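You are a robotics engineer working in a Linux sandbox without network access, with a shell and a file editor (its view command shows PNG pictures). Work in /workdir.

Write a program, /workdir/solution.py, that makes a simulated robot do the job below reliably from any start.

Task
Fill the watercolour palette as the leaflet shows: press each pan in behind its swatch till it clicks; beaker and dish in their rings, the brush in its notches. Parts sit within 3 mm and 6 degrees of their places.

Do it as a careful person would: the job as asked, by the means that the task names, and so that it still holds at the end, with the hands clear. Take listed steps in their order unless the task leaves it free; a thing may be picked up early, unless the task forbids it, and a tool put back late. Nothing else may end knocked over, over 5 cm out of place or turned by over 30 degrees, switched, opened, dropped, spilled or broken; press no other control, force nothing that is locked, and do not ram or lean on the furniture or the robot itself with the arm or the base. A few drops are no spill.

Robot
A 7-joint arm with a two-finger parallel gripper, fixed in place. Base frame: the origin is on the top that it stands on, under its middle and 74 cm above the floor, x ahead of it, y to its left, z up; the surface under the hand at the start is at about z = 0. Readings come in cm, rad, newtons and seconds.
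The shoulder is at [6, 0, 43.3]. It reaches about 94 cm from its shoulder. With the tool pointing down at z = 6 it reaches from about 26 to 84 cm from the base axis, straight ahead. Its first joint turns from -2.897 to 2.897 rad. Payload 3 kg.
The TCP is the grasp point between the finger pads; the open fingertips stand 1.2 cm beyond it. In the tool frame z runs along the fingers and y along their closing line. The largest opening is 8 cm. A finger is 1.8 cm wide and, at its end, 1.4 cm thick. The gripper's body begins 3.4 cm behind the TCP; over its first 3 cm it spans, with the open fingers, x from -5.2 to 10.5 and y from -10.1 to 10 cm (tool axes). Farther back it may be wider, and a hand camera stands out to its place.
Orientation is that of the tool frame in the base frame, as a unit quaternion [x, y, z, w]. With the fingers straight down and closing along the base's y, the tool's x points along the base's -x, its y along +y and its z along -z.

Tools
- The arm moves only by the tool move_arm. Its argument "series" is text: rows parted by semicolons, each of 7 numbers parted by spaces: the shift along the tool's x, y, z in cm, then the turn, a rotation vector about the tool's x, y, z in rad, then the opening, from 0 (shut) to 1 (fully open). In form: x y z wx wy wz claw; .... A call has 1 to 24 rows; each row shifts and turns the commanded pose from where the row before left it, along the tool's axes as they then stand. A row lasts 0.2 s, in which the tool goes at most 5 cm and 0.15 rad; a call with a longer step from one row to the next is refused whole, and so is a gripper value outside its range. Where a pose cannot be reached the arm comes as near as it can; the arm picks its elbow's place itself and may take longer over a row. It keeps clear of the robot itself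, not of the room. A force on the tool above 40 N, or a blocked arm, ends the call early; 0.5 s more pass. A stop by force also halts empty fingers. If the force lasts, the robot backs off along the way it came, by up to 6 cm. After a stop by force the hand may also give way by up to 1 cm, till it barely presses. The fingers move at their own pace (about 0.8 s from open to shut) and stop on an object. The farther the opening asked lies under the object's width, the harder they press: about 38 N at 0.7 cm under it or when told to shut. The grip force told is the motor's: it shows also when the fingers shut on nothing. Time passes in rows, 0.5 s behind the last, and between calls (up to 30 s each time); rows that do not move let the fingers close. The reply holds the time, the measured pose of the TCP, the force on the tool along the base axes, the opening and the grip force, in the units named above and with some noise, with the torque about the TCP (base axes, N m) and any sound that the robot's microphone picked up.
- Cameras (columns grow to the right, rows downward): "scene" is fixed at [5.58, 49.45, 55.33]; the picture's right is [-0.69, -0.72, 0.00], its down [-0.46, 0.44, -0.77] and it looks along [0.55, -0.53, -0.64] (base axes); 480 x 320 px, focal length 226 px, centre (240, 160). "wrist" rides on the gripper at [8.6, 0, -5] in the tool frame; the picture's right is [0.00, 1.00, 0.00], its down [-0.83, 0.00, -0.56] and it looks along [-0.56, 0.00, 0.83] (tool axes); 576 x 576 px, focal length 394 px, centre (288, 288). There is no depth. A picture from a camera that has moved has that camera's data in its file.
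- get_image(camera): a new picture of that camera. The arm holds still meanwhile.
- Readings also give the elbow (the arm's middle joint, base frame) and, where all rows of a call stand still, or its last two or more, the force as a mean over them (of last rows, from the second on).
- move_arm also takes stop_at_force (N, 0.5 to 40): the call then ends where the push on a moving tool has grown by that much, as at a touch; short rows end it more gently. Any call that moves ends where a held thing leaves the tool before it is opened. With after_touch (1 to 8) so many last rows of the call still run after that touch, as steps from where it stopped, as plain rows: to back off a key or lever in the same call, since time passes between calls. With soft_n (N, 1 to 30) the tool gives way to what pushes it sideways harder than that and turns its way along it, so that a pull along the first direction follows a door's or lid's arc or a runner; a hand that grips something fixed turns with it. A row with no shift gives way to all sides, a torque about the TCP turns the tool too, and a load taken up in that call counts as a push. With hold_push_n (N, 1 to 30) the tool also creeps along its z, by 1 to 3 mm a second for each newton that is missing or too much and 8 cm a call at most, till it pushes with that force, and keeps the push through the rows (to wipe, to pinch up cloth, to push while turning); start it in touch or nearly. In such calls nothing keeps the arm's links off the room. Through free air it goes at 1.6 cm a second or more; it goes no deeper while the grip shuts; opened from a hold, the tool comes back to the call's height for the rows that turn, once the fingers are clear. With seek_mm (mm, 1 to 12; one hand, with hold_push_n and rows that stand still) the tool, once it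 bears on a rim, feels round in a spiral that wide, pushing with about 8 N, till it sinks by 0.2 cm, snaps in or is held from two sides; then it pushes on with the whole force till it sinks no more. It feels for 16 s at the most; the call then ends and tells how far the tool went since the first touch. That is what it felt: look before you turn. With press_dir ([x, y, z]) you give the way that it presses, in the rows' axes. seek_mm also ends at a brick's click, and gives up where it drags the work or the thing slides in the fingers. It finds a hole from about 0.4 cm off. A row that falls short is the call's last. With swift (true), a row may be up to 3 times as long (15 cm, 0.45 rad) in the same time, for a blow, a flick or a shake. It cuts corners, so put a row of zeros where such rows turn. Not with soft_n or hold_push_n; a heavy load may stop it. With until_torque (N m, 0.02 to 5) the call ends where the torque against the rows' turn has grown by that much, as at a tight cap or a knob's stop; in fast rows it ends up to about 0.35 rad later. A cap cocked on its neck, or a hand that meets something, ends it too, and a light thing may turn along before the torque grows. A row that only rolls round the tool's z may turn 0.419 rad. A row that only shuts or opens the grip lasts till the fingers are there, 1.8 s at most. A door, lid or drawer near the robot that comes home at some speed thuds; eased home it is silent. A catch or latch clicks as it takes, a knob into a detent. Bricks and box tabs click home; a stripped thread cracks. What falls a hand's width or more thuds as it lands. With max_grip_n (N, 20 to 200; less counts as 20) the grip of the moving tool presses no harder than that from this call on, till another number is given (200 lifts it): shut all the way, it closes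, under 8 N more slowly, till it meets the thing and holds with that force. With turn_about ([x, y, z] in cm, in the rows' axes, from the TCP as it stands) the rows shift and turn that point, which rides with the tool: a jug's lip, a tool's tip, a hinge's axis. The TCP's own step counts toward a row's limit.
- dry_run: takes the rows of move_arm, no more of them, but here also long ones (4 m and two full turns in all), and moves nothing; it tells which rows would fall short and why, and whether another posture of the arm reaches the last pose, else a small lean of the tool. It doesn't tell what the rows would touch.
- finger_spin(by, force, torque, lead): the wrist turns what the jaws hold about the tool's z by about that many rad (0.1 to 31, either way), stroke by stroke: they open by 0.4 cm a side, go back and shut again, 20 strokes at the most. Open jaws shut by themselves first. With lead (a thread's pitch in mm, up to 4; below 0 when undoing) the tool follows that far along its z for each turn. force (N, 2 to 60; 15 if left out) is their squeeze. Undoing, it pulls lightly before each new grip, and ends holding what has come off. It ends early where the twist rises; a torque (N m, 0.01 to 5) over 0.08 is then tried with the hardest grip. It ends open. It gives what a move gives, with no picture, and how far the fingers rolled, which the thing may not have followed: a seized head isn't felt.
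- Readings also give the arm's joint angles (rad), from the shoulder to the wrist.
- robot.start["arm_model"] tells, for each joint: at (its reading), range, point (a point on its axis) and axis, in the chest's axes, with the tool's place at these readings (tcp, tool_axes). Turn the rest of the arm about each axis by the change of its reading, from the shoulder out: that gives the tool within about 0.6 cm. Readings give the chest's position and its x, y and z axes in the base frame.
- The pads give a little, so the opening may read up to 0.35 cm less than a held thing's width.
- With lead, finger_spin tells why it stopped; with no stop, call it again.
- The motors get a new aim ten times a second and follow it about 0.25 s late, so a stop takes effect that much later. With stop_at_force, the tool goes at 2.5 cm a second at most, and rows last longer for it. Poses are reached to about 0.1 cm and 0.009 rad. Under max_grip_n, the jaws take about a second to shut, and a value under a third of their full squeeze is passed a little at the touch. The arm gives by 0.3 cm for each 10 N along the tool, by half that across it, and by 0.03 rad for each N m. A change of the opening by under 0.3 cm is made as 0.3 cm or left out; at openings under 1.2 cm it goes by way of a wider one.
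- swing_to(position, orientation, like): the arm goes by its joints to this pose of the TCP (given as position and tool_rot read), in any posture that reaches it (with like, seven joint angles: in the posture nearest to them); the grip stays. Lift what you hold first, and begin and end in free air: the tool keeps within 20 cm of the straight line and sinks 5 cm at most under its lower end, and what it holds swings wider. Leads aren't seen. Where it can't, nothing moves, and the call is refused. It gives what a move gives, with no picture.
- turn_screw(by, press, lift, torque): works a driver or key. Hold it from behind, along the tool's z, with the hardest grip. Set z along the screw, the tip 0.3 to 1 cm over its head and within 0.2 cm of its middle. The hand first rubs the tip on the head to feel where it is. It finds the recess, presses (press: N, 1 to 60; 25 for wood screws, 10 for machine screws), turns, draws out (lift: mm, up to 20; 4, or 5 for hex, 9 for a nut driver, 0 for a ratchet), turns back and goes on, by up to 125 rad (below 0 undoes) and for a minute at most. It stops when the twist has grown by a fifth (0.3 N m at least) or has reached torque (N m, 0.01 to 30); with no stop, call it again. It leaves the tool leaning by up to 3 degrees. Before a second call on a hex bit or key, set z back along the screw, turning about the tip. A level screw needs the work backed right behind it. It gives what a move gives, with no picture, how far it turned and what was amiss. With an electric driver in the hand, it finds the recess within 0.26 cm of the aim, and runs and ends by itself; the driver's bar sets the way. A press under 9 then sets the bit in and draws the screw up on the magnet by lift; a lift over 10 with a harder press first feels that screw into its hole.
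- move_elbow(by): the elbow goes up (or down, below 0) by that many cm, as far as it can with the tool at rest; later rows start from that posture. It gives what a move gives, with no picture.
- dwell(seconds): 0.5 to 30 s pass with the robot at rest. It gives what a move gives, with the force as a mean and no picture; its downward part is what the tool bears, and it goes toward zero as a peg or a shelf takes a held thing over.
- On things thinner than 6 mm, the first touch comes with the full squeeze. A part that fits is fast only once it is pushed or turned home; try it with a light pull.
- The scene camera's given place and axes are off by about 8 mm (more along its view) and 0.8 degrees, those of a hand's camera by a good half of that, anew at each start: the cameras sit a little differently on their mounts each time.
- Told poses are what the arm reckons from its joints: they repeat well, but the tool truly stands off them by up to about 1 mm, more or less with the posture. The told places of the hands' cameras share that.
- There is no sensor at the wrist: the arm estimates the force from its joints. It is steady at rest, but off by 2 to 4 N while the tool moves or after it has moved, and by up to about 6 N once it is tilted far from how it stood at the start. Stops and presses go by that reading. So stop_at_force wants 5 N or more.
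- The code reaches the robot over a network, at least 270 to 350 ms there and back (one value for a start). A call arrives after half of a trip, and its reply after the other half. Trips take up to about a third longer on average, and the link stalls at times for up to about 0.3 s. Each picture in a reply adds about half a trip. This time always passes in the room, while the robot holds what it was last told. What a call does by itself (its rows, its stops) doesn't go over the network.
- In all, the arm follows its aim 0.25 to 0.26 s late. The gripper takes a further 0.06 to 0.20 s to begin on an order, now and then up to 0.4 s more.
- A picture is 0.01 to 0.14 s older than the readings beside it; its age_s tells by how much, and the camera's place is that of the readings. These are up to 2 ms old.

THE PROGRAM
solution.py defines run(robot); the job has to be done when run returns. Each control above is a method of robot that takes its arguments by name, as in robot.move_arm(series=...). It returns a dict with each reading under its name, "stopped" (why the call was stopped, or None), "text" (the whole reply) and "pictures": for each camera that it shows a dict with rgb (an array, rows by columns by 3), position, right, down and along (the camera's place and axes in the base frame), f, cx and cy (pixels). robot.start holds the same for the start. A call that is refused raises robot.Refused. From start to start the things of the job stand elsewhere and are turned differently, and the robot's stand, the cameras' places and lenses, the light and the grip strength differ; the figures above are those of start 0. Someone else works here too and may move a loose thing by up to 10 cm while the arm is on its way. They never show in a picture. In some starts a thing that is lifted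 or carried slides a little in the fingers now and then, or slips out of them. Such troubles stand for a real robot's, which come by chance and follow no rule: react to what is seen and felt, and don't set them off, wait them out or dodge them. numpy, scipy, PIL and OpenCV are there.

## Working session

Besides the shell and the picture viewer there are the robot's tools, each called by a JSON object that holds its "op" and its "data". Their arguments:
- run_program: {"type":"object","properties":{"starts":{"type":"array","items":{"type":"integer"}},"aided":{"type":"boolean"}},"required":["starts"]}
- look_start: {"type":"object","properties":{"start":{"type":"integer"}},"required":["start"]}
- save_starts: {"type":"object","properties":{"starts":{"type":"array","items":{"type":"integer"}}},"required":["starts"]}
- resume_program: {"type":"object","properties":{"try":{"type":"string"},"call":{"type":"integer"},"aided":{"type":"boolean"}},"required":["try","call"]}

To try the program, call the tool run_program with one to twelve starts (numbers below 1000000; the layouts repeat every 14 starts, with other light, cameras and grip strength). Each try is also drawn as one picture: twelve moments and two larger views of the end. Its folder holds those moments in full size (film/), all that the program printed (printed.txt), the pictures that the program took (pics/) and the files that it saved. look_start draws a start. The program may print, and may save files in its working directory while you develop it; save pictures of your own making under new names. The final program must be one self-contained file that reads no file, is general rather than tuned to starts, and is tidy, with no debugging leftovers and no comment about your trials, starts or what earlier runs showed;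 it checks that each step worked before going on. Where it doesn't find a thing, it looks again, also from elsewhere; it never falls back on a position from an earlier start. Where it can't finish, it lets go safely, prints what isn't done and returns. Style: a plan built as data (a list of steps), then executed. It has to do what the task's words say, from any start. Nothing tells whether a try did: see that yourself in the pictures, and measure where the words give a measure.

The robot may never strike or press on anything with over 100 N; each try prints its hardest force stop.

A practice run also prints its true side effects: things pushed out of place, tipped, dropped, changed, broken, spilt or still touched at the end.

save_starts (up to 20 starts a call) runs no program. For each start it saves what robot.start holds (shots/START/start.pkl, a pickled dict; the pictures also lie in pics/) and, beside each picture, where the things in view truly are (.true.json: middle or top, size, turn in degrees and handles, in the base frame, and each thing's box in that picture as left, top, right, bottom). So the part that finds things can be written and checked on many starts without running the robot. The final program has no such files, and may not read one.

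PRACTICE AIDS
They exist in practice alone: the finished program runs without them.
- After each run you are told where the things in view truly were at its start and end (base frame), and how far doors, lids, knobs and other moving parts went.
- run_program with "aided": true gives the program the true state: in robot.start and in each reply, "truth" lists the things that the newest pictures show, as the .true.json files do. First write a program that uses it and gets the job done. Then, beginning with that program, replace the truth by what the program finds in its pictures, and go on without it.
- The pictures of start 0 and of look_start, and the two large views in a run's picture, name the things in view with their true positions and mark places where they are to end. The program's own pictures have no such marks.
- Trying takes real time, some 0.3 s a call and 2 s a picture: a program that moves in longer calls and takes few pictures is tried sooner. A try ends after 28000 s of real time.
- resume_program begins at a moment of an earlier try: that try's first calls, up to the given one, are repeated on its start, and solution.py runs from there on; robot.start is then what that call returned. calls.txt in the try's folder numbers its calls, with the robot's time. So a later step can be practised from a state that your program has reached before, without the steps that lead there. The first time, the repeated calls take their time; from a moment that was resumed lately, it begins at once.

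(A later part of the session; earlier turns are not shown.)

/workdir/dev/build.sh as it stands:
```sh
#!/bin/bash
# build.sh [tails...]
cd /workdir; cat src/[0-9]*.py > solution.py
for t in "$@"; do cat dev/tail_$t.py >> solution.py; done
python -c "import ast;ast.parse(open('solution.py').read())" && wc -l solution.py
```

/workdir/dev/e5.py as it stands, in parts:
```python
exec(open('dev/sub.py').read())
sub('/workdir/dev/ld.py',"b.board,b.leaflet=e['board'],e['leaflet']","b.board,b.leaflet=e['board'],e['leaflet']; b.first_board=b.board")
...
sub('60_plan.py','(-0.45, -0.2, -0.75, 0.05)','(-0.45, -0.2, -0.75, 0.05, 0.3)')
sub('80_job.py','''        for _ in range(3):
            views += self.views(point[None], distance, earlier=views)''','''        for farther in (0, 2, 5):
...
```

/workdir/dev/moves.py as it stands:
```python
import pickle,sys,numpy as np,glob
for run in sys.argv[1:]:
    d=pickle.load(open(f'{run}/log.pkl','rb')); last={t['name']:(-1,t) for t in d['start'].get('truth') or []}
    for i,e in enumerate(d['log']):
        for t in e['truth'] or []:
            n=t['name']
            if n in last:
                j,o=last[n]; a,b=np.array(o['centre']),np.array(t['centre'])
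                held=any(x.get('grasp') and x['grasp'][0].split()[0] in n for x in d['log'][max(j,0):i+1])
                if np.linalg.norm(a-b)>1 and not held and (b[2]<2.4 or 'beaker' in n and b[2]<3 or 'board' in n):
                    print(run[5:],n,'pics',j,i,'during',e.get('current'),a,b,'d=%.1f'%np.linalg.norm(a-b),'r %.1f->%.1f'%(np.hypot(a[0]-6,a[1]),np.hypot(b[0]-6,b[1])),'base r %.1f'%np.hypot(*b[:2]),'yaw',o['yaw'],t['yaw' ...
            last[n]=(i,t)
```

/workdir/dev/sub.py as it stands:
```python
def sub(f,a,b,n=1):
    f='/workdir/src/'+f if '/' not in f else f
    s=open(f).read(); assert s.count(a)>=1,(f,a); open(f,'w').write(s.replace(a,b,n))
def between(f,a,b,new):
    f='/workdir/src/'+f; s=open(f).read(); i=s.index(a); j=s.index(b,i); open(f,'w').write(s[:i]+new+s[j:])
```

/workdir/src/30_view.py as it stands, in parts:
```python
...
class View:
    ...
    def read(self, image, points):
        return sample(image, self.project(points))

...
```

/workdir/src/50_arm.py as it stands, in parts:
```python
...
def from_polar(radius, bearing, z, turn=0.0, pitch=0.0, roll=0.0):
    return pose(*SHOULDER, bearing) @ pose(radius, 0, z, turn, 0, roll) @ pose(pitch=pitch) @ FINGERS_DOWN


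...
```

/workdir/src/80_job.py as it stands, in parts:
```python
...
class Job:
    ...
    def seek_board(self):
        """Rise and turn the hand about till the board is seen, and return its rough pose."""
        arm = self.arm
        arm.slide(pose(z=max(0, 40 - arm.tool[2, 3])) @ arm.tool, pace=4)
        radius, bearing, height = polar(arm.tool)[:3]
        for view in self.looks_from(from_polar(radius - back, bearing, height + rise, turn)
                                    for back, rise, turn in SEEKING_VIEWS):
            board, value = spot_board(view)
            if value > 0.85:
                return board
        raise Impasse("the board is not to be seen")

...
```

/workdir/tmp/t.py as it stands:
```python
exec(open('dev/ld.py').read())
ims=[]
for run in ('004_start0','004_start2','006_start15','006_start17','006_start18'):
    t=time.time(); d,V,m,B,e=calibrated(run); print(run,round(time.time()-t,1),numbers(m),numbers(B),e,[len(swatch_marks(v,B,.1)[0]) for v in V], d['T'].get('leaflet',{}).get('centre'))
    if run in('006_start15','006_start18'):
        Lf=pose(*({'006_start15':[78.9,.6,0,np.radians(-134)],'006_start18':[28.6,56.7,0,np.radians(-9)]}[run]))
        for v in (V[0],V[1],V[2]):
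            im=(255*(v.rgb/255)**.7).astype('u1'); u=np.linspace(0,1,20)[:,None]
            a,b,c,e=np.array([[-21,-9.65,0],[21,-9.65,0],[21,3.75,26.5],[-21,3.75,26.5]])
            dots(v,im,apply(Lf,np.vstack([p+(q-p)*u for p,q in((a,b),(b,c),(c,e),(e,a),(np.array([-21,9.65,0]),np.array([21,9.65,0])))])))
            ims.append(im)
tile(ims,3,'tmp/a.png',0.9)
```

```bash
cd /workdir && python dev/moves.py runs/016_start12 2>&1 | tail; grep -n "==\|##" runs/016_start12/trace.txt | head -20; sed -n 60,110p runs/016_start12/trace.txt | cut -c1-150; sed -n 70,110p runs/016_start12/calls.txt
```

```text
016_start12 orange paint pan pics 17 18 during orange pan [80.3 35.   0.7] [83.9 40.5  0.7] d=6.6 r 82.1->87.8 base r 93.2 yaw -114.0 -122.0 tilt 0
31:== yellow pan
54:## in_place yellow pan [-0.01, 0.01, 0.0] 0.55 n=1 truth (array([0.03, 0.02, 0.  ]), 0)
56:== orange pan
70:## Trouble: there is no way to take the orange pan.
72:== red pan
96:## in_place red pan [-0.01, 0.01, 0.0] 0.57 n=1 truth (array([0.03, 0.02, 0.  ]), 0)
98:== pink pan
120:## in_place pink pan [-0.01, 0.01, 0.0] 0.53 n=1 truth (array([0.03, 0.09, 0.  ]), 0)
122:== purple pan
145:## in_place purple pan [-0.01, 0.01, 0.0] 0.54 n=1 truth (array([-0.05, -0.06,  0.  ]), 0)
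147:== blue pan
168:## in_place blue pan [-0.01, 0.01, 0.0] 0.55 n=1 truth (array([ 0.02, -0.06,  0.  ]), 0)
170:== teal pan
192:## in_place teal pan [0.01, 0.01, 0.0] 0.57 n=1 truth (array([-0.04,  0.02,  0.  ]), 0)
194:== green pan
216:## in_place green pan [0.0, 0.03, 0.0] 0.55 n=1 truth (array([0.03, 0.02, 0.  ]), 0)
218:== brown pan
240:## in_place brown pan [0.0, 0.03, 0.0] 0.57 n=1 truth (array([-0.04,  0.02,  0.  ]), 0)
242:== black pan
264:## in_place black pan [0.0, 0.03, 0.0] 0.54 n=1 truth (array([-0.05, -0.06,  0.  ]), 0)
55 104s swing swing<travel<looks_from p=[69.96, 33.52, 22.47] F=[1.3, -1.4, -2.8] w=4.37 g=0.2 q3=-0.00 
56 picture 19 search
57 109s swing swing<travel<looks_from p=[80.1, 38.33, 21.02] F=[0.0, -1.3, -2.7] w=4.37 g=0.1 q3=0.06 
58 picture 20 search
59 118s swing swing<travel<looks_from p=[77.55, 42.25, 14.51] F=[0.4, -0.7, -2.8] w=4.37 g=0.0 q3=-0.02 
60 picture 21 study
61 120s swing swing<travel<looks_from p=[77.56, 42.2, 14.47] F=[0.4, -0.6, -2.7] w=4.37 g=0.2 q3=-0.01 
62 picture 22 study
63 122s swing swing<travel<looks_from p=[77.55, 42.21, 14.46] F=[0.4, -0.7, -2.7] w=4.37 g=0.0 q3=-0.01 
64 picture 23 study
## Trouble: there is no way to take the orange pan.
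cpu 43
== red pan
65 135s move_ slide<grip<approach p=[77.55, 42.21, 14.47] F=[0.4, -0.5, -2.7] w=4.37 g=0.0 q3=-0.01 
66 137s swing swing<travel<approach p=[56.77, 26.43, 12.24] F=[1.1, 0.2, -1.0] w=4.37 g=0.0 q3=0.03 
67 140s swing swing<travel<approach p=[34.68, 12.98, 7.23] F=[1.5, 0.9, -1.9] w=4.37 g=0.0 q3=-0.02 
68 picture 24 approach
69 142s move_ slide<slide<approach p=[34.69, 13.11, 3.6] F=[1.8, -0.2, 0.0] w=4.37 g=0.0 q3=-0.02 
70 picture 25 approach
71 dry every row is in reach
72 144s move_ slide<slide<take p=[34.67, 13.11, 2.93] F=[-1.4, -0.8, -1.0] w=4.37 g=0.0 q3=-0.02 
73 145s move_ slide<take<step p=[34.75, 13.11, 1.87] F=[1.4, 2.1, 0.4] w=4.37 g=0.1 q3=-0.02 
74 147s move_ slide<grip<take p=[34.75, 13.1, 1.86] F=[1.4, 2.6, 0.7] w=3.1 g=43.2 q3=-0.02 
75 149s move_ slide<slide<take p=[34.72, 13.07, 7.8] F=[1.5, 2.4, -2.4] w=3.1 g=42.9 q3=-0.02 
76 151s swing swing<travel<carry p=[50.96, 16.56, 7.75] F=[-0.3, -0.4, -1.0] w=3.1 g=42.9 q3=0.01 
77 153s swing swing<travel<carry p=[67.79, 17.61, 7.83] F=[1.5, 1.2, -1.9] w=3.1 g=42.9 q3=-0.00 
78 picture 26 carry
79 155s move_ slide<slide<put p=[67.85, 17.63, 5.28] F=[0.6, 1.4, -2.3] w=3.1 g=42.9 q3=-0.00 
80 157s move_ slide<put<step p=[67.76, 17.6, 3.82] F=[0.2, -0.2, -1.1] w=3.1 g=42.8 q3=-0.00 stopped in row 8: the force on the tool changed by as muc
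81 159s move_ slide<press_in<put p=[67.8, 17.64, 3.8] F=[-2.8, 0.6, 8.4] w=3.1 g=42.8 q3=-0.00 
82 160s move_ slide<press_in<put p=[67.81, 17.64, 3.78] F=[-6.4, -0.3, 14.9] w=3.1 g=43.0 q3=-0.00 
83 161s move_ slide<press_in<put p=[67.77, 17.67, 3.67] F=[-7.9, -1.0, 20.2] w=3.1 g=43.3 q3=0.00 heard: snap
84 162s move_ slide<release<press_in p=[67.77, 17.67, 3.67] F=[-0.8, -0.4, 4.5] w=3.1 g=43.0 q3=0.00 
85 164s move_ slide<grip<release p=[67.77, 17.67, 3.67] F=[2.0, -0.3, -0.1] w=4.0 g=0.1 q3=0.00 
86 166s move_ slide<slide<put p=[67.72, 17.6, 10.51] F=[1.0, 0.0, -2.1] w=4.0 g=0.1 q3=0.01 
87 picture 27 put
## in_place red pan [-0.01, 0.01, 0.0] 0.57 n=1 truth (array([0.03, 0.02, 0.  ]), 0)
cpu 44
== pink pan
88 168s move_ slide<grip<approach p=[67.75, 17.62, 10.51] F=[0.6, -0.1, -2.1] w=4.4 g=0.0 q3=0.00 
89 170s swing swing<travel<approach p=[64.44, 41.43, 7.21] F=[0.4, -0.9, 0.7] w=4.4 g=0.2 q3=-0.01 
90 picture 28 approach
91 172s move_ slide<slide<approach p=[64.48, 41.38, 3.59] F=[0.7, -0.6, -1.9] w=4.4 g=0.1 q3=-0.01 
92 picture 29 approach
93 dry every row is in reach
94 174s move_ slide<slide<take p=[64.51, 41.38, 2.96] F=[1.4, 0.6, -0.9] w=4.4 g=0.2 q3=-0.01 
95 176s move_ slide<take<step p=[64.5, 41.39, 1.86] F=[-0.8, 1.1, 0.4] w=4.4 g=0.0 q3=-0.01 
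96 178s move_ slide<grip<take p=[64.51, 41.39, 1.89] F=[-0.4, 0.9, 0.0] w=3.1 g=43.3 q3=-0.01 
97 180s move_ slide<slide<take p=[64.53, 41.42, 7.9] F=[0.9, 0.2, -1.8] w=3.1 g=42.9 q3=-0.01 
98 182s swing swing<travel<carry p=[65.75, 15.52, 7.84] F=[-0.3, 2.1, -1.3] w=3.07 g=42.7 q3=0.01 
99 picture 30 carry
70 142.1 s get_image
71 142.7 s dry_run
72 143.7 s move_arm
73 145.2 s move_arm
74 147.1 s move_arm
75 148.8 s move_arm
76 150.7 s swing_to
77 152.7 s swing_to
78 153.1 s get_image
79 154.6 s move_arm
80 157.2 s move_arm
81 158.6 s move_arm
82 159.9 s move_arm
83 161.1 s move_arm
84 162.2 s move_arm
85 163.9 s move_arm
86 165.6 s move_arm
87 165.9 s get_image
88 167.8 s move_arm
89 170.4 s swing_to
90 170.8 s get_image
91 172.5 s move_arm
92 172.8 s get_image
93 173.5 s dry_run
94 174.5 s move_arm
95 176.0 s move_arm
96 178.0 s move_arm
97 179.8 s move_arm
98 182.3 s swing_to
99 182.6 s get_image
100 184.2 s move_arm
101 186.9 s move_arm
102 188.3 s move_arm
103 189.6 s move_arm
104 190.9 s move_arm
105 191.9 s move_arm
106 193.6 s move_arm
107 195.3 s move_arm
108 195.7 s get_image
109 197.2 s move_arm
110 199.2 s swing_to
```

```bash
cd /workdir && python dev/moves.py runs/018_start12 2>&1 | tail; cut -c1-150 runs/018_start12/trace.txt | sed -n 1,140p | grep -v picture
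```

```text
018_start12 orange paint pan pics 23 24 during orange pan [83.9 40.5  0.7] [78.9 33.2  0.7] d=8.8 r 87.8->80.1 base r 85.6 yaw -122.0 -124.0 tilt 0
1 129s move_ slide<_run p=[50.26, 25.96, 29.31] F=[0.7, 0.6, -1.6] w=4.37 g=0.1 q3=0.07 
2 130s move_ slide<_run p=[49.06, 25.26, 29.9] F=[1.7, 0.7, -0.2] w=4.37 g=0.1 q3=0.06 
3 132s move_ slide<seek_board<survey p=[49.08, 25.09, 39.97] F=[1.7, 0.2, -1.2] w=4.37 g=0.1 q3=0.07 
4 133s swing swing<travel<looks_from p=[49.07, 25.13, 39.94] F=[1.2, 0.5, -1.4] w=4.37 g=0.0 q3=0.07 
6 135s swing swing<travel<looks_from p=[58.21, 19.53, 30.8] F=[-1.4, -1.1, -0.5] w=4.37 g=0.0 q3=-0.01 
8 138s swing swing<travel<looks_from p=[62.2, 20.88, 16.43] F=[0.7, 0.1, 1.0] w=4.37 g=0.1 q3=0.00 
10 141s swing swing<travel<looks_from p=[60.9, 20.56, 13.59] F=[0.5, 0.5, -1.5] w=4.37 g=0.2 q3=0.01 
12 144s swing swing<travel<looks_from p=[62.0, 21.26, 16.47] F=[-1.1, -0.9, -2.8] w=4.37 g=0.2 q3=0.02 
14 148s swing swing<travel<looks_from p=[50.78, -4.78, 39.99] F=[2.3, -0.3, -4.3] w=4.37 g=0.1 q3=-0.08 
16 150s swing swing<travel<looks_from p=[38.95, 3.19, 39.95] F=[-0.3, 0.1, -1.9] w=4.37 g=0.0 q3=0.02 
18 153s swing swing<travel<looks_from p=[58.8, 14.16, 39.95] F=[1.0, 0.2, -2.7] w=4.37 g=0.0 q3=0.07 
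20 156s swing swing<travel<looks_from p=[61.19, 27.1, 38.42] F=[0.3, 0.6, -1.5] w=4.37 g=0.0 q3=-0.00 
22 167s swing swing<travel<looks_from p=[27.6, -21.28, 24.7] F=[3.2, 1.1, -1.8] w=4.37 g=0.1 q3=-0.06 
24 169s swing swing<travel<looks_from p=[30.73, -24.37, 27.26] F=[0.7, 2.3, -1.5] w=4.37 g=0.0 q3=0.02 
25 171s swing swing<travel<looks_from p=[48.24, -20.54, 27.34] F=[1.6, -0.9, -0.7] w=4.37 g=0.1 q3=0.07 
26 173s swing swing<travel<looks_from p=[65.13, -7.08, 30.15] F=[1.4, -0.3, -0.8] w=4.37 g=0.1 q3=0.01 
27 175s swing swing<travel<looks_from p=[76.28, 14.64, 32.88] F=[1.3, -0.4, -0.6] w=4.37 g=0.0 q3=0.03 
28 178s swing swing<travel<looks_from p=[87.52, 16.96, 32.82] F=[1.2, 0.4, -1.3] w=4.37 g=0.1 q3=0.01 
30 184s swing swing<travel<looks_from p=[28.94, 22.85, 32.85] F=[2.7, 0.4, -0.1] w=4.37 g=0.0 q3=0.03 
32 187s swing swing<travel<looks_from p=[49.85, 44.98, 24.65] F=[0.6, -1.1, -2.1] w=4.37 g=0.0 q3=0.01 
34 190s swing swing<travel<looks_from p=[33.62, 31.01, 24.71] F=[2.0, 0.3, -2.1] w=4.37 g=0.0 q3=-0.01 
36 193s swing swing<travel<looks_from p=[42.75, 57.06, 24.69] F=[0.5, -1.2, -1.1] w=4.37 g=0.1 q3=-0.00 
38 196s swing swing<travel<looks_from p=[19.83, 28.91, 29.63] F=[1.7, 1.4, -1.9] w=4.37 g=0.2 q3=-0.02 
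40 224s swing swing<travel<looks_from p=[58.75, -7.41, 21.72] F=[0.3, 1.0, 0.7] w=4.37 g=0.2 q3=-0.01 
42 226s swing swing<travel<looks_from p=[49.51, -0.17, 20.08] F=[2.5, -1.8, 1.3] w=4.37 g=0.1 q3=0.00 
44 230s swing swing<travel<looks_from p=[76.94, 26.71, 19.57] F=[0.6, -0.3, -1.7] w=4.37 g=0.0 q3=0.01 
46 233s swing swing<travel<looks_from p=[34.57, 16.76, 20.09] F=[1.5, 1.2, -1.0] w=4.37 g=0.2 q3=0.06 
48 237s swing swing<travel<looks_from p=[59.75, 39.14, 20.04] F=[0.0, 0.4, -1.9] w=4.37 g=0.1 q3=0.03 
cpu 66
== orange pan
50 269s move_ slide<grip<approach p=[59.75, 39.13, 20.05] F=[0.1, 0.4, -1.9] w=2.36 g=0.1 q3=0.03 
51 272s swing swing<travel<approach p=[78.21, 24.84, 7.46] F=[0.3, 2.1, -2.9] w=2.36 g=0.1 q3=0.02 
53 274s move_ slide<slide<approach p=[79.29, 25.72, 4.83] F=[1.3, 0.9, 0.8] w=2.36 g=0.1 q3=0.00 
55 dry every row is in reach
56 276s move_ slide<slide<take p=[79.6, 26.11, 4.21] F=[0.9, -0.4, -0.2] w=2.36 g=0.1 q3=-0.01 
57 278s move_ slide<take<rake p=[80.04, 26.4, 2.99] F=[0.7, 0.2, 0.2] w=2.36 g=0.1 q3=-0.02 
58 280s move_ slide<grip<take p=[80.05, 26.39, 3.0] F=[0.5, 0.4, 0.0] w=1.08 g=42.7 q3=-0.01 
59 281s move_ slide<slide<take p=[78.07, 24.99, 7.75] F=[1.2, 1.6, -3.8] w=1.08 g=42.9 q3=0.03 
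60 283s swing swing<travel<rake p=[78.7, 33.1, 12.59] F=[2.4, 2.0, -4.6] w=1.08 g=42.7 q3=0.02 
62 285s swing swing<travel<rake p=[78.7, 33.11, 12.58] F=[2.4, 2.0, -4.7] w=1.08 g=43.0 q3=0.02 
63 288s move_ slide<rake<make_way p=[78.76, 33.02, 6.64] F=[0.7, 0.6, 0.1] w=1.08 g=43.9 q3=0.02 
64 294s move_ slide<rake<make_way p=[73.14, 24.75, 6.62] F=[2.3, 1.6, -0.1] w=1.08 g=43.1 q3=0.04 
65 297s move_ slide<rake<make_way p=[73.15, 24.74, 12.67] F=[0.2, 1.6, -2.9] w=1.08 g=42.5 q3=0.04 
66 298s swing swing<travel<carry p=[80.0, 26.24, 7.66] F=[-0.4, 1.4, -1.2] w=1.08 g=42.7 q3=0.02 
68 300s move_ slide<slide<lower p=[80.0, 26.23, 4.62] F=[1.8, 2.0, -1.8] w=1.08 g=42.5 q3=0.03 
69 303s move_ slide<lower<<genexpr> p=[80.06, 26.23, 2.88] F=[0.8, 3.6, 0.7] w=1.08 g=42.8 q3=0.04 
70 304s move_ slide<release<put p=[80.07, 26.21, 2.89] F=[1.5, 3.3, -1.4] w=1.08 g=43.2 q3=0.04 
71 306s move_ slide<grip<release p=[80.08, 26.21, 2.89] F=[1.6, 3.3, -2.0] w=1.98 g=0.1 q3=0.04 
72 307s move_ slide<slide<put p=[79.99, 26.22, 9.9] F=[3.1, 1.6, -2.8] w=1.98 g=0.1 q3=0.02 
73 310s swing swing<travel<looks_from p=[73.16, 34.97, 24.64] F=[1.0, 1.1, -3.4] w=1.98 g=0.1 q3=-0.06 
75 314s swing swing<travel<looks_from p=[72.89, 21.44, 16.46] F=[0.6, 1.7, -2.5] w=1.98 g=0.0 q3=-0.02 
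77 324s swing swing<travel<looks_from p=[74.42, 31.42, 14.01] F=[1.6, -1.0, -0.8] w=1.98 g=0.0 q3=0.00 
79 329s swing swing<travel<looks_from p=[80.75, 32.75, 16.71] F=[1.8, 0.5, -2.5] w=1.98 g=0.1 q3=0.03 
81 335s swing swing<travel<looks_from p=[68.27, 38.81, 15.6] F=[-0.2, 0.7, -2.1] w=1.98 g=0.2 q3=-0.02 
83 343s move_ slide<grip<approach p=[68.27, 38.8, 15.61] F=[-0.1, 0.6, -2.1] w=4.4 g=0.1 q3=-0.02 
84 347s swing swing<travel<approach p=[78.19, 32.38, 7.38] F=[0.7, 0.5, -2.0] w=4.4 g=0.0 q3=0.03 
86 349s move_ slide<slide<approach p=[78.62, 32.96, 3.76] F=[2.0, -1.1, -1.4] w=4.4 g=0.0 q3=0.02 
88 dry every row is in reach
89 351s move_ slide<slide<take p=[78.76, 32.98, 3.08] F=[-0.1, 0.7, -0.1] w=4.4 g=0.1 q3=0.03 
90 353s move_ slide<take<step p=[78.79, 33.17, 2.1] F=[1.4, 2.6, 0.0] w=4.4 g=0.0 q3=0.03 
91 354s move_ slide<grip<take p=[78.8, 33.17, 2.11] F=[1.5, 2.6, 0.0] w=3.1 g=42.6 q3=0.03 
92 356s move_ slide<slide<take p=[78.25, 32.35, 7.99] F=[2.2, 0.5, -2.6] w=3.1 g=43.1 q3=0.03 
93 358s swing swing<travel<carry p=[69.8, 19.63, 8.0] F=[2.6, 1.2, -1.7] w=3.1 g=42.7 q3=0.02 
95 360s move_ slide<slide<lower p=[69.82, 19.71, 5.55] F=[0.6, -0.6, -1.2] w=3.1 g=43.1 q3=0.02 
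96 362s move_ slide<lower<<genexpr> p=[69.81, 19.66, 4.01] F=[3.3, 0.9, -0.9] w=3.1 g=43.2 q3=0.03 stopped in row 9: the force on the tool changed by 
97 364s move_ slide<press_in<put p=[69.82, 19.66, 3.99] F=[-1.9, -0.4, 9.0] w=3.1 g=43.4 q3=0.03 
98 365s move_ slide<press_in<put p=[69.82, 19.66, 3.98] F=[-5.4, -1.3, 15.4] w=3.1 g=43.1 q3=0.02 
99 366s move_ slide<press_in<put p=[69.76, 19.66, 3.89] F=[-10.9, -2.0, 18.4] w=3.1 g=43.2 q3=0.03 heard: snap
100 368s move_ slide<release<press_in p=[69.76, 19.66, 3.89] F=[-0.4, 0.7, 2.0] w=3.1 g=43.4 q3=0.03 
101 370s move_ slide<grip<release p=[69.76, 19.67, 3.89] F=[1.8, 1.1, -2.5] w=4.0 g=0.1 q3=0.03 
102 371s move_ slide<slide<put p=[69.68, 19.65, 10.71] F=[3.1, 0.2, -1.6] w=4.0 g=0.0 q3=0.02 
## in_place orange pan [0.0, 0.03, 0.0] 0.56 n=1 truth (array([0.03, 0.09, 0.  ]), 0)
## orange pan True
cpu 84
== brush
104 374s move_ slide<grip<approach p=[69.71, 19.66, 10.71] F=[3.1, 0.2, -1.6] w=2.39 g=0.1 q3=0.02 
105 376s swing swing<travel<approach p=[82.04, 29.19, 7.95] F=[1.3, 0.6, -1.2] w=2.39 g=0.1 q3=0.00 
107 378s move_ slide<slide<approach p=[83.44, 29.22, 4.79] F=[1.9, 1.5, -0.8] w=2.39 g=0.2 q3=0.01 
109 dry every row is in reach
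110 380s move_ slide<slide<take p=[83.65, 29.29, 4.15] F=[2.7, -0.4, -0.9] w=2.39 g=0.1 q3=0.01 
111 382s move_ slide<take<step p=[84.13, 29.35, 2.97] F=[-0.4, 0.2, -2.3] w=2.39 g=0.0 q3=0.01 
112 383s move_ slide<grip<take p=[84.14, 29.36, 2.99] F=[-0.3, 0.2, -1.9] w=1.05 g=42.5 q3=0.01 
113 384s move_ slide<slide<take p=[82.21, 29.09, 7.62] F=[1.9, 1.6, -4.2] w=1.05 g=42.9 q3=-0.00 
114 387s swing swing<travel<carry p=[68.24, 26.86, 7.64] F=[1.6, 3.4, -4.0] w=1.05 g=42.7 q3=-0.03 
115 389s swing swing<travel<carry p=[54.61, 23.48, 7.64] F=[1.9, 0.6, -0.8] w=1.05 g=43.0 q3=-0.00 
117 391s move_ slide<slide<lower p=[54.66, 23.51, 5.8] F=[1.8, 1.0, -2.3] w=1.05 g=42.9 q3=0.00 
118 394s move_ slide<lower<<genexpr> p=[54.64, 23.57, 4.29] F=[0.7, -0.8, 2.4] w=1.05 g=42.9 q3=0.01 stopped in row 9: the force on the tool changed b
119 394s move_ slide<release<put p=[54.64, 23.58, 4.29] F=[0.9, -0.9, 1.9] w=1.05 g=42.6 q3=0.01 
120 396s move_ slide<grip<release p=[54.65, 23.58, 4.29] F=[1.3, -0.8, 1.6] w=2.05 g=0.0 q3=0.01 
121 398s move_ slide<slide<put p=[54.63, 23.6, 11.27] F=[1.3, 2.3, -3.0] w=2.05 g=0.0 q3=-0.03 
122 400s swing swing<travel<looks_from p=[56.78, 24.45, 18.63] F=[-0.4, 1.8, -3.3] w=2.05 g=0.0 q3=0.01 
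124 404s swing swing<travel<looks_from p=[45.38, 18.95, 17.18] F=[1.9, 1.1, -3.0] w=2.05 g=0.0 q3=0.01 
126 409s swing swing<travel<looks_from p=[67.24, 19.75, 18.98] F=[0.8, 0.7, -1.1] w=2.05 g=0.0 q3=0.04 
## in_place brush [-0.03, 0.0, 0.02] 0.61 n=3 truth (array([-0.09,  0.09,  0.05]), 4)
## brush True
```

```bash
cd /workdir && cat > tmp/e.py <<'EOF'
exec(open('dev/sub.py').read())
sub('80_job.py',"from_polar(radius - back, bearing, height + rise, turn)","from_polar(min(radius, 60) - back, bearing, height + rise, turn)")
EOF
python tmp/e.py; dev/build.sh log
```

```text
1655 solution.py
```

{"op": "run_program", "data": {"starts": [29,30,32,33,34,25], "aided": true}}

```text
start 29: the program ran to its end; ended at 923 s after 591 calls; force stops 0; side effects: none; picture: runs/019_start29/film.png
truly, at the start (base frame, cm): mop brush middle [83.1, 28.2, 1.9], turned -111.0 degrees; orange paint pan middle [61.6, 45.5, 0.7], turned 56.0 degrees; pink paint pan middle [53.4, 37.3, 0.7], turned -147.0 degrees; blue paint pan middle [60.3, 38.1, 0.7], turned -125.0 degrees; teal paint pan middle [71.8, 36.2, 0.7], turned -123.0 degrees; brown paint pan middle [57.1, 42.2, 0.7], turned -7.0 degrees; white paint pan middle [52.8, 46.8, 0.7], turned -119.0 degrees; palette board middle [53.0, 17.7, 1.8], turned -135.0 degrees; leaflet middle [78.9, 0.6, 13.3], turned -134.0 degrees; spare brush rest middle [83.3, 28.8, 1.2], turned -111.0 degrees
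truly, at the end (base frame, cm): water beaker middle [50.1, 6.6, 4.4], turned 23.0 degrees; porcelain dish middle [44.7, 12.1, 2.8], turned 159.0 degrees; mop brush middle [47.7, 23.4, 3.2], turned -135.0 degrees; yellow paint pan middle [64.7, 21.7, 2.5], turned -135.0 degrees; orange paint pan middle [62.6, 19.6, 2.5], turned 45.0 degrees; red paint pan middle [60.6, 17.6, 2.5], turned 45.0 degrees; pink paint pan middle [58.5, 15.5, 2.5], turned -135.0 degrees; purple paint pan middle [56.5, 13.5, 2.5], turned -135.0 degrees; blue paint pan middle [54.4, 11.4, 2.5], turned -135.0 degrees; teal paint pan middle [59.7, 26.6, 2.5], turned -135.0 degrees; green paint pan middle [57.7, 24.6, 2.5], turned -135.0 degrees; brown paint pan middle [55.6, 22.5, 2.5], turned -135.0 degrees; black paint pan middle [53.6, 20.5, 2.5], turned -135.0 degrees; grey paint pan middle [51.5, 18.4, 2.5], turned -135.0 degrees; white paint pan middle [49.5, 16.4, 2.5], turned -135.0 degrees; palette board middle [52.9, 17.6, 1.8], turned -135.0 degrees
Trouble: the red pan is not in the fingers.
Trouble: the pink pan is not in the fingers.
Trouble: the white pan did not click in.
Trouble: the board is not to be seen.
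Trouble: the board is not to be seen.
The palette is filled.
real 833 s, cpu 82 s

start 30: the program ran to its end; ended at 730 s after 443 calls; force stops 0; side effects: none; picture: runs/019_start30/film.png
truly, at the start (base frame, cm): mop brush middle [37.7, -4.2, 1.9], turned -88.0 degrees; leaflet middle [60.1, -42.9, 13.3], turned -86.0 degrees; palette board middle [30.0, -35.0, 1.8], turned -90.0 degrees; spare brush rest middle [37.7, -3.6, 1.2], turned -88.0 degrees
truly, at the end (base frame, cm): water beaker middle [35.8, -44.9, 4.4], turned -16.0 degrees; porcelain dish middle [28.2, -45.0, 2.8], turned -161.0 degrees; mop brush middle [22.2, -34.8, 3.2], turned -90.0 degrees; yellow paint pan middle [35.4, -23.9, 2.5], turned -90.0 degrees; orange paint pan middle [35.4, -26.8, 2.5], turned 90.0 degrees; red paint pan middle [35.4, -29.7, 2.5], turned 90.0 degrees; pink paint pan middle [35.5, -32.6, 2.5], turned -90.0 degrees; purple paint pan middle [35.5, -35.5, 2.5], turned -90.0 degrees; blue paint pan middle [35.5, -38.4, 2.5], turned -89.0 degrees; teal paint pan middle [28.4, -24.0, 2.5], turned -90.0 degrees; green paint pan middle [28.4, -26.9, 2.5], turned 90.0 degrees; brown paint pan middle [28.4, -29.8, 2.5], turned -89.0 degrees; black paint pan middle [28.5, -32.7, 2.5], turned 90.0 degrees; grey paint pan middle [28.5, -35.6, 2.5], turned -90.0 degrees; white paint pan middle [28.5, -38.5, 2.5], turned -90.0 degrees; palette board middle [30.0, -35.2, 1.8], turned -90.0 degrees
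Trouble: the teal pan did not click in.
The palette is filled.
real 613 s, cpu 54 s

start 32: the program ran to its end; ended at 789 s after 512 calls; force stops 1, the hardest at 44 N; side effects: none; picture: runs/019_start32/film.png
truly, at the start (base frame, cm): water beaker middle [76.7, 19.1, 2.6], turned 105.0 degrees; porcelain dish middle [62.8, 39.8, 1.0], turned -73.0 degrees; mop brush middle [7.1, 37.0, 1.9], turned 14.0 degrees; yellow paint pan middle [55.0, 38.5, 0.7], turned -33.0 degrees; orange paint pan middle [2.3, 29.5, 0.7], turned 0.0 degrees; red paint pan middle [61.8, 29.7, 0.7], turned -30.0 degrees; pink paint pan middle [15.9, 30.6, 0.7], turned -12.0 degrees; purple paint pan middle [58.4, 14.2, 0.7], turned -8.0 degrees; blue paint pan middle [15.4, 17.9, 0.7], turned 28.0 degrees; teal paint pan middle [9.6, 29.4, 0.7], turned 19.0 degrees; green paint pan middle [53.6, 32.8, 0.7], turned 17.0 degrees; brown paint pan middle [15.8, 24.1, 0.7], turned 175.0 degrees; black paint pan middle [70.3, 19.1, 0.7], turned -13.0 degrees; grey paint pan middle [47.9, 9.9, 0.7], turned -20.0 degrees; white paint pan middle [6.7, 24.1, 0.7], turned -7.0 degrees; spare brush rest middle [6.5, 36.8, 1.2], turned 14.0 degrees
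truly, at the end (base frame, cm): water beaker middle [44.9, 35.9, 4.4], turned 165.0 degrees; porcelain dish middle [44.9, 28.3, 2.8], turned -88.0 degrees; mop brush middle [34.7, 22.3, 3.2], turned 0.0 degrees; yellow paint pan middle [23.8, 35.5, 2.5], turned 0.0 degrees; orange paint pan middle [26.7, 35.5, 2.5], turned 0.0 degrees; red paint pan middle [29.6, 35.5, 2.5], turned 0.0 degrees; pink paint pan middle [32.5, 35.5, 2.5], turned 0.0 degrees; purple paint pan middle [35.4, 35.5, 2.5], turned 0.0 degrees; blue paint pan middle [38.3, 35.5, 2.5], turned 0.0 degrees; teal paint pan middle [23.8, 28.5, 2.5], turned 1.0 degrees; green paint pan middle [26.7, 28.5, 2.5], turned 0.0 degrees; brown paint pan middle [29.6, 28.5, 2.5], turned -180.0 degrees; black paint pan middle [32.5, 28.5, 2.5], turned 0.0 degrees; grey paint pan middle [35.4, 28.5, 2.5], turned -180.0 degrees; white paint pan middle [38.3, 28.5, 2.5], turned -180.0 degrees; palette board middle [35.0, 30.0, 1.8], turned 0.0 degrees
Trouble: the pink pan is not in the fingers.
Trouble: the pink pan did not click in.
Trouble: the green pan did not click in.
The palette is filled.
real 712 s, cpu 57 s

start 33: the program ran to its end; ended at 647 s after 413 calls; force stops 0; side effects: none; picture: runs/019_start33/film.png
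truly, at the start (base frame, cm): water beaker middle [55.9, 34.6, 2.6], turned -51.0 degrees; porcelain dish middle [22.6, 14.0, 1.0], turned -83.0 degrees; mop brush middle [66.4, 45.6, 1.9], turned -119.0 degrees; yellow paint pan middle [29.5, 22.1, 0.7], turned -128.0 degrees; orange paint pan middle [56.5, 51.7, 0.7], turned -133.0 degrees; red paint pan middle [18.4, 20.3, 0.7], turned -126.0 degrees; pink paint pan middle [52.5, 49.7, 0.7], turned -138.0 degrees; purple paint pan middle [16.3, 42.9, 0.7], turned -111.0 degrees; blue paint pan middle [41.7, 61.2, 0.7], turned -149.0 degrees; teal paint pan middle [62.6, 53.1, 0.7], turned -151.0 degrees; green paint pan middle [23.8, 28.4, 0.7], turned -128.0 degrees; brown paint pan middle [36.8, 66.2, 0.7], turned 178.0 degrees; black paint pan middle [7.3, 36.4, 0.7], turned -150.0 degrees; grey paint pan middle [20.0, 46.7, 0.7], turned -123.0 degrees; white paint pan middle [49.3, 65.7, 0.7], turned -167.0 degrees; leaflet middle [62.3, 18.9, 13.3], turned -137.0 degrees
truly, at the end (base frame, cm): water beaker middle [36.3, 27.8, 4.4], turned -66.0 degrees; porcelain dish middle [30.9, 33.2, 2.8], turned 37.0 degrees; mop brush middle [33.9, 44.6, 3.2], turned -134.0 degrees; yellow paint pan middle [50.8, 42.8, 2.5], turned 45.0 degrees; orange paint pan middle [48.7, 40.8, 2.5], turned -134.0 degrees; red paint pan middle [46.7, 38.7, 2.5], turned -135.0 degrees; pink paint pan middle [44.7, 36.7, 2.5], turned -135.0 degrees; purple paint pan middle [42.6, 34.6, 2.5], turned -135.0 degrees; blue paint pan middle [40.6, 32.6, 2.5], turned -135.0 degrees; teal paint pan middle [45.8, 47.8, 2.5], turned 46.0 degrees; green paint pan middle [43.8, 45.7, 2.5], turned 45.0 degrees; brown paint pan middle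 [41.7, 43.7, 2.5], turned -135.0 degrees; black paint pan middle [39.7, 41.6, 2.5], turned -135.0 degrees; grey paint pan middle [37.6, 39.6, 2.5], turned -135.0 degrees; white paint pan middle [35.6, 37.5, 2.5], turned 46.0 degrees; palette board middle [39.0, 38.8, 1.8], turned -135.0 degrees
Trouble: the black pan did not click in.
The palette is filled.
real 585 s, cpu 42 s

start 34: the program ran to its end; ended at 705 s after 455 calls; force stops 0; side effects: none; picture: runs/019_start34/film.png
truly, at the start (base frame, cm): porcelain dish middle [86.8, 22.5, 1.0], turned -124.0 degrees; black paint pan middle [77.2, 10.5, 0.7], turned 41.0 degrees; grey paint pan middle [56.2, 10.3, 0.7], turned -6.0 degrees
truly, at the end (base frame, cm): water beaker middle [54.9, 35.9, 4.4], turned -53.0 degrees; porcelain dish middle [55.1, 28.2, 2.8], turned -4.0 degrees; mop brush middle [44.9, 22.4, 3.2], turned 0.0 degrees; yellow paint pan middle [34.0, 35.6, 2.5], turned 0.0 degrees; orange paint pan middle [36.9, 35.6, 2.5], turned 0.0 degrees; red paint pan middle [39.8, 35.6, 2.5], turned 180.0 degrees; pink paint pan middle [42.7, 35.6, 2.5], turned 0.0 degrees; purple paint pan middle [45.6, 35.6, 2.5], turned 0.0 degrees; blue paint pan middle [48.5, 35.6, 2.5], turned 180.0 degrees; teal paint pan middle [34.0, 28.6, 2.5], turned 0.0 degrees; green paint pan middle [36.9, 28.6, 2.5], turned -1.0 degrees; brown paint pan middle [39.8, 28.6, 2.5], turned -180.0 degrees; black paint pan middle [42.7, 28.6, 2.5], turned 0.0 degrees; grey paint pan middle [45.6, 28.6, 2.5], turned 0.0 degrees; white paint pan middle [48.5, 28.6, 2.5], turned 1.0 degrees; palette board middle [45.2, 30.1, 1.8], turned 0.0 degrees
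Trouble: the green pan did not click in.
The palette is filled.
real 597 s, cpu 49 s

start 25: the program ran to its end; ended at 695 s after 445 calls; force stops 0; side effects: none; picture: runs/019_start25/film.png
truly, at the start (base frame, cm): water beaker middle [46.1, -6.2, 2.6], turned -143.0 degrees; porcelain dish middle [22.8, -6.7, 1.0], turned 16.0 degrees; mop brush middle [81.7, 31.1, 1.9], turned -116.0 degrees; yellow paint pan middle [48.0, 0.7, 0.7], turned -138.0 degrees; orange paint pan middle [63.4, 41.9, 0.7], turned -121.0 degrees; red paint pan middle [39.4, -4.2, 0.7], turned -103.0 degrees; pink paint pan middle [73.0, 33.1, 0.7], turned -132.0 degrees; purple paint pan middle [36.4, 5.3, 0.7], turned -150.0 degrees; blue paint pan middle [69.5, 38.3, 0.7], turned 45.0 degrees; teal paint pan middle [79.8, 39.3, 0.7], turned -135.0 degrees; green paint pan middle [53.0, -1.8, 0.7], turned -157.0 degrees; brown paint pan middle [56.9, 44.1, 0.7], turned -169.0 degrees; black paint pan middle [27.7, 0.9, 0.7], turned -123.0 degrees; grey paint pan middle [39.8, 21.0, 0.7], turned -108.0 degrees; white paint pan middle [66.2, 47.0, 0.7], turned -97.0 degrees; palette board middle [60.1, 17.7, 1.8], turned -135.0 degrees
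truly, at the end (base frame, cm): water beaker middle [57.5, 6.6, 4.4], turned -113.0 degrees; porcelain dish middle [52.2, 12.0, 2.8], turned 76.0 degrees; mop brush middle [55.2, 23.5, 3.2], turned -135.0 degrees; yellow paint pan middle [72.1, 21.7, 2.5], turned -135.0 degrees; orange paint pan middle [70.1, 19.7, 2.5], turned -135.0 degrees; red paint pan middle [68.0, 17.6, 2.5], turned -135.0 degrees; pink paint pan middle [66.0, 15.6, 2.5], turned -135.0 degrees; purple paint pan middle [63.9, 13.5, 2.5], turned -135.0 degrees; blue paint pan middle [61.9, 11.5, 2.5], turned 45.0 degrees; teal paint pan middle [79.8, 39.3, 0.7], turned -135.0 degrees; green paint pan middle [65.1, 24.6, 2.5], turned -135.0 degrees; brown paint pan middle [63.1, 22.6, 2.5], turned -135.0 degrees; black paint pan middle [61.0, 20.5, 2.5], turned -135.0 degrees; grey paint pan middle [59.0, 18.5, 2.5], turned -135.0 degrees; white paint pan middle [56.9, 16.4, 2.5], turned -135.0 degrees; palette board middle [60.3, 17.7, 1.8], turned -135.0 degrees
Trouble: the pink pan did not click in.
Trouble: there is no way to take the brush.
Trouble: there is no way to take the brush.
Trouble: there is no way to take the brush.
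Not done: teal pan.
real 638 s, cpu 64 s
```

```bash
cd /workdir; python dev/moves.py runs/019_* 2>&1 | cut -c1-200; for s in 30 33 34; do grep -B24 -A3 "did not click" runs/019_start$s/trace.txt | cut -c1-135 | sed 's/move_ slide<//; s/q3=[-0-9.]* //'; echo; done
```

```text
019_start25 yellow paint pan pics 11 12 during yellow pan [48.   0.7  0.7] [41.7  7.4  0.7] d=9.2 r 42.0->36.5 base r 42.4 yaw -138.0 -137.0 tilt 0
019_start30 water beaker pics 22 23 during red pan [ 38.7 -67.4   2.6] [ 36.  -74.3   2.6] d=7.4 r 74.9->80.1 base r 82.6 yaw 114.0 119.0 tilt 0
019_start32 pink paint pan pics 30 31 during pink pan [15.9 30.6  0.7] [56.5 26.6  0.7] d=40.8 r 32.2->57.1 base r 62.4 yaw -12.0 130.0 tilt 0
191 picture 44 carry
192 321s slide<lower p=[28.68, -23.88, 5.48] F=[0.9, 1.1, 1.6] w=1.99 g=37.1 
193 323s lower<<genexpr> p=[28.63, -23.86, 3.88] F=[-0.9, 1.3, -0.2] w=1.99 g=37.3 heard: snap | stopped in row 9:
194 325s press_in<put p=[28.63, -23.86, 3.88] F=[-2.6, 2.4, 14.4] w=1.99 g=37.1 
195 326s press_in<put p=[28.63, -23.86, 3.88] F=[-5.1, 3.5, 25.0] w=1.99 g=37.1 
196 327s press_in<put p=[28.63, -23.86, 3.88] F=[-5.9, 4.2, 31.1] w=1.99 g=37.0 
197 328s release<press_in p=[28.63, -23.86, 3.88] F=[-1.8, 1.8, 5.4] w=1.99 g=36.9 
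198 330s grip<release p=[28.63, -23.87, 3.88] F=[0.0, 0.5, 1.4] w=2.9 g=0.0 
199 331s press_in<put p=[28.64, -23.86, 4.14] F=[0.1, 0.2, 1.6] w=2.9 g=0.2 
200 332s grip<press_in p=[28.64, -23.87, 4.15] F=[0.3, -0.1, 1.6] w=1.97 g=36.9 
201 334s press_in<put p=[28.64, -23.87, 4.15] F=[-1.9, 1.5, 14.2] w=1.97 g=37.4 
202 335s press_in<put p=[28.64, -23.87, 4.15] F=[-3.6, 2.3, 24.0] w=1.97 g=37.2 
203 336s press_in<put p=[28.64, -23.87, 4.14] F=[-4.9, 3.6, 30.8] w=1.97 g=37.1 
204 337s release<press_in p=[28.64, -23.87, 4.14] F=[-0.3, 0.2, 4.4] w=1.97 g=37.3 
205 339s grip<release p=[28.64, -23.88, 4.14] F=[0.4, 0.4, 1.0] w=2.88 g=0.0 
206 340s press_in<put p=[28.71, -23.91, 4.37] F=[0.3, -0.4, 0.5] w=2.88 g=0.1 
207 341s grip<press_in p=[28.71, -23.9, 4.36] F=[0.9, 0.6, 0.6] w=1.95 g=37.1 
208 343s press_in<put p=[28.71, -23.89, 4.36] F=[-1.8, 1.4, 13.6] w=1.95 g=36.3 
209 344s press_in<put p=[28.71, -23.9, 4.36] F=[-5.5, 4.0, 23.7] w=1.95 g=37.2 
210 345s press_in<put p=[28.73, -23.89, 4.31] F=[-6.4, 4.6, 28.9] w=1.95 g=36.6 
211 346s release<press_in p=[28.72, -23.89, 4.31] F=[-0.2, -0.1, 2.9] w=1.95 g=37.4 
212 348s grip<release p=[28.72, -23.92, 4.2] F=[0.7, -0.3, 0.1] w=2.96 g=0.0 
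213 349s press_in<put p=[28.74, -23.9, 4.43] F=[0.0, -0.2, -0.2] w=2.96 g=0.1 
214 350s grip<press_in p=[28.82, -23.93, 4.4] F=[1.3, 1.3, -0.6] w=1.95 g=37.2 
## Trouble: the teal pan did not click in.
215 351s slide<recover p=[28.79, -23.88, 8.09] F=[0.0, 0.7, -0.7] w=1.95 g=36.5 heard: pop
216 353s swing swing<travel<carry p=[27.77, -42.24, 8.09] F=[0.2, 0.5, 1.2] w=1.95 g=36.8 
217 355s swing swing<travel<carry p=[17.77, -61.01, 8.03] F=[1.7, 1.4, 0.4] w=1.95 g=37.1 

233 381s press_in<put p=[39.63, 41.76, 3.73] F=[-10.8, -13.0, 26.9] w=3.11 g=37.8 
234 383s press_in<put p=[39.64, 41.76, 3.72] F=[-12.4, -14.9, 33.8] w=3.11 g=38.1 
235 384s release<press_in p=[39.64, 41.77, 3.72] F=[-3.7, -3.9, 1.2] w=3.11 g=37.9 
236 386s grip<release p=[39.66, 41.78, 3.73] F=[0.0, -0.8, 1.0] w=4.01 g=0.0 
237 387s press_in<put p=[39.74, 41.81, 4.13] F=[1.1, -0.4, -0.5] w=4.01 g=0.1 
238 388s grip<press_in p=[39.71, 41.83, 4.11] F=[0.2, 0.3, -0.2] w=3.08 g=37.2 
239 389s press_in<put p=[39.72, 41.83, 4.11] F=[-3.7, -3.8, 8.3] w=3.08 g=37.5 
240 390s press_in<put p=[39.72, 41.83, 4.11] F=[-5.9, -6.3, 16.1] w=3.08 g=38.3 
241 392s press_in<put p=[39.72, 41.83, 4.11] F=[-7.3, -8.2, 21.2] w=3.08 g=37.8 
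242 393s press_in<put p=[39.75, 41.88, 4.03] F=[-7.9, -8.9, 24.6] w=3.08 g=39.0 
243 394s press_in<put p=[39.79, 41.91, 3.88] F=[-5.7, -8.8, 29.2] w=3.08 g=38.0 
244 395s release<press_in p=[39.79, 41.91, 3.88] F=[-0.8, -1.6, 2.3] w=3.08 g=37.8 
245 397s grip<release p=[39.89, 41.95, 3.87] F=[1.4, 0.2, 0.7] w=3.98 g=0.1 
246 398s press_in<put p=[39.99, 42.01, 4.24] F=[0.7, 0.5, 0.4] w=3.98 g=0.1 
247 399s grip<press_in p=[39.96, 42.03, 4.2] F=[-0.5, 1.2, 0.4] w=3.08 g=37.3 
248 400s press_in<put p=[39.96, 42.04, 4.2] F=[-4.6, -3.1, 8.8] w=3.08 g=37.8 
249 402s press_in<put p=[39.96, 42.04, 4.2] F=[-6.9, -5.7, 16.7] w=3.08 g=38.2 
250 402s press_in<put p=[39.97, 42.04, 4.2] F=[-8.2, -7.5, 21.7] w=3.08 g=37.9 
251 404s press_in<put p=[39.99, 42.06, 4.11] F=[-8.5, -8.0, 25.1] w=3.08 g=38.4 
252 405s press_in<put p=[40.05, 42.13, 3.92] F=[-6.4, -7.1, 27.2] w=3.08 g=38.2 
253 406s release<press_in p=[40.05, 42.13, 3.92] F=[-2.6, -0.8, 4.2] w=3.08 g=37.6 
254 408s grip<release p=[40.14, 42.18, 3.91] F=[0.7, -1.4, 3.3] w=3.98 g=0.0 
255 409s press_in<put p=[40.23, 42.22, 4.27] F=[1.5, -1.2, 0.8] w=3.98 g=0.0 
256 410s grip<press_in p=[40.2, 42.24, 4.26] F=[0.7, 0.2, 1.0] w=3.08 g=37.7 
## Trouble: the black pan did not click in.
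257 411s slide<recover p=[40.29, 42.28, 8.1] F=[0.8, -0.6, -0.5] w=3.08 g=38.6 heard: pop
258 413s swing swing<travel<carry p=[10.85, 37.66, 7.91] F=[0.1, -0.1, -0.7] w=3.08 g=37.6 
259 picture 53 carry

233 378s lower<<genexpr> p=[36.81, 28.58, 3.73] F=[-1.9, -1.1, -0.3] w=3.1 g=39.3 heard: snap | stopped in row 9: t
234 379s press_in<put p=[36.82, 28.58, 3.73] F=[-8.4, -4.4, 13.3] w=3.1 g=40.3 
235 380s press_in<put p=[36.82, 28.58, 3.73] F=[-10.2, -6.2, 22.0] w=3.1 g=40.3 
236 381s press_in<put p=[36.82, 28.58, 3.73] F=[-11.3, -7.1, 26.9] w=3.1 g=40.6 
237 382s press_in<put p=[36.82, 28.59, 3.73] F=[-12.6, -8.4, 32.3] w=3.1 g=39.8 
238 384s release<press_in p=[36.82, 28.58, 3.73] F=[-6.1, -2.8, 5.1] w=3.1 g=40.2 
239 386s grip<release p=[36.81, 28.58, 3.73] F=[-1.1, -0.6, 0.8] w=4.0 g=0.1 
240 387s press_in<put p=[36.94, 28.61, 3.94] F=[-1.3, -3.0, 1.8] w=4.0 g=0.1 
241 388s grip<press_in p=[36.94, 28.6, 3.93] F=[-1.1, -3.3, 1.7] w=3.08 g=40.4 
242 389s press_in<put p=[36.94, 28.6, 3.93] F=[-7.4, -6.4, 15.3] w=3.08 g=40.2 
243 391s press_in<put p=[36.94, 28.6, 3.93] F=[-9.5, -8.0, 22.8] w=3.08 g=39.8 
244 392s press_in<put p=[36.94, 28.6, 3.93] F=[-11.1, -9.5, 28.4] w=3.08 g=40.4 
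245 393s release<press_in p=[36.94, 28.61, 3.93] F=[-3.5, -6.2, 6.0] w=3.08 g=41.0 
246 394s grip<release p=[36.94, 28.6, 3.92] F=[-1.2, -2.8, 1.6] w=3.98 g=0.1 
247 396s press_in<put p=[37.0, 28.69, 4.14] F=[-1.0, -3.0, 0.8] w=3.98 g=0.0 
248 397s grip<press_in p=[37.08, 28.59, 4.11] F=[-0.6, -3.7, 1.1] w=3.08 g=39.6 
249 399s press_in<put p=[37.08, 28.59, 4.11] F=[-7.2, -6.5, 13.6] w=3.08 g=39.9 
250 400s press_in<put p=[37.08, 28.59, 4.11] F=[-9.1, -8.2, 21.5] w=3.08 g=39.7 
251 401s press_in<put p=[37.08, 28.6, 4.11] F=[-10.6, -9.6, 27.4] w=3.08 g=39.7 
252 402s press_in<put p=[37.12, 28.59, 3.98] F=[-10.4, -10.2, 30.3] w=3.08 g=40.1 
253 403s release<press_in p=[37.12, 28.59, 3.98] F=[-4.6, -4.4, 5.8] w=3.08 g=39.9 
254 405s grip<release p=[37.12, 28.59, 3.98] F=[-0.8, -2.6, 1.2] w=3.98 g=0.0 
255 406s press_in<put p=[37.25, 28.64, 4.26] F=[-1.0, -3.3, 0.9] w=3.98 g=0.1 
256 408s grip<press_in p=[37.23, 28.62, 4.24] F=[-1.1, -3.8, 1.0] w=3.08 g=40.0 
## Trouble: the green pan did not click in.
257 409s slide<recover p=[37.28, 28.7, 8.04] F=[-1.1, -3.1, 0.3] w=3.08 g=39.5 heard: pop
258 411s swing swing<travel<carry p=[68.08, 19.25, 7.86] F=[-2.0, -3.0, 0.5] w=3.08 g=40.2 
259 picture 52 carry
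```

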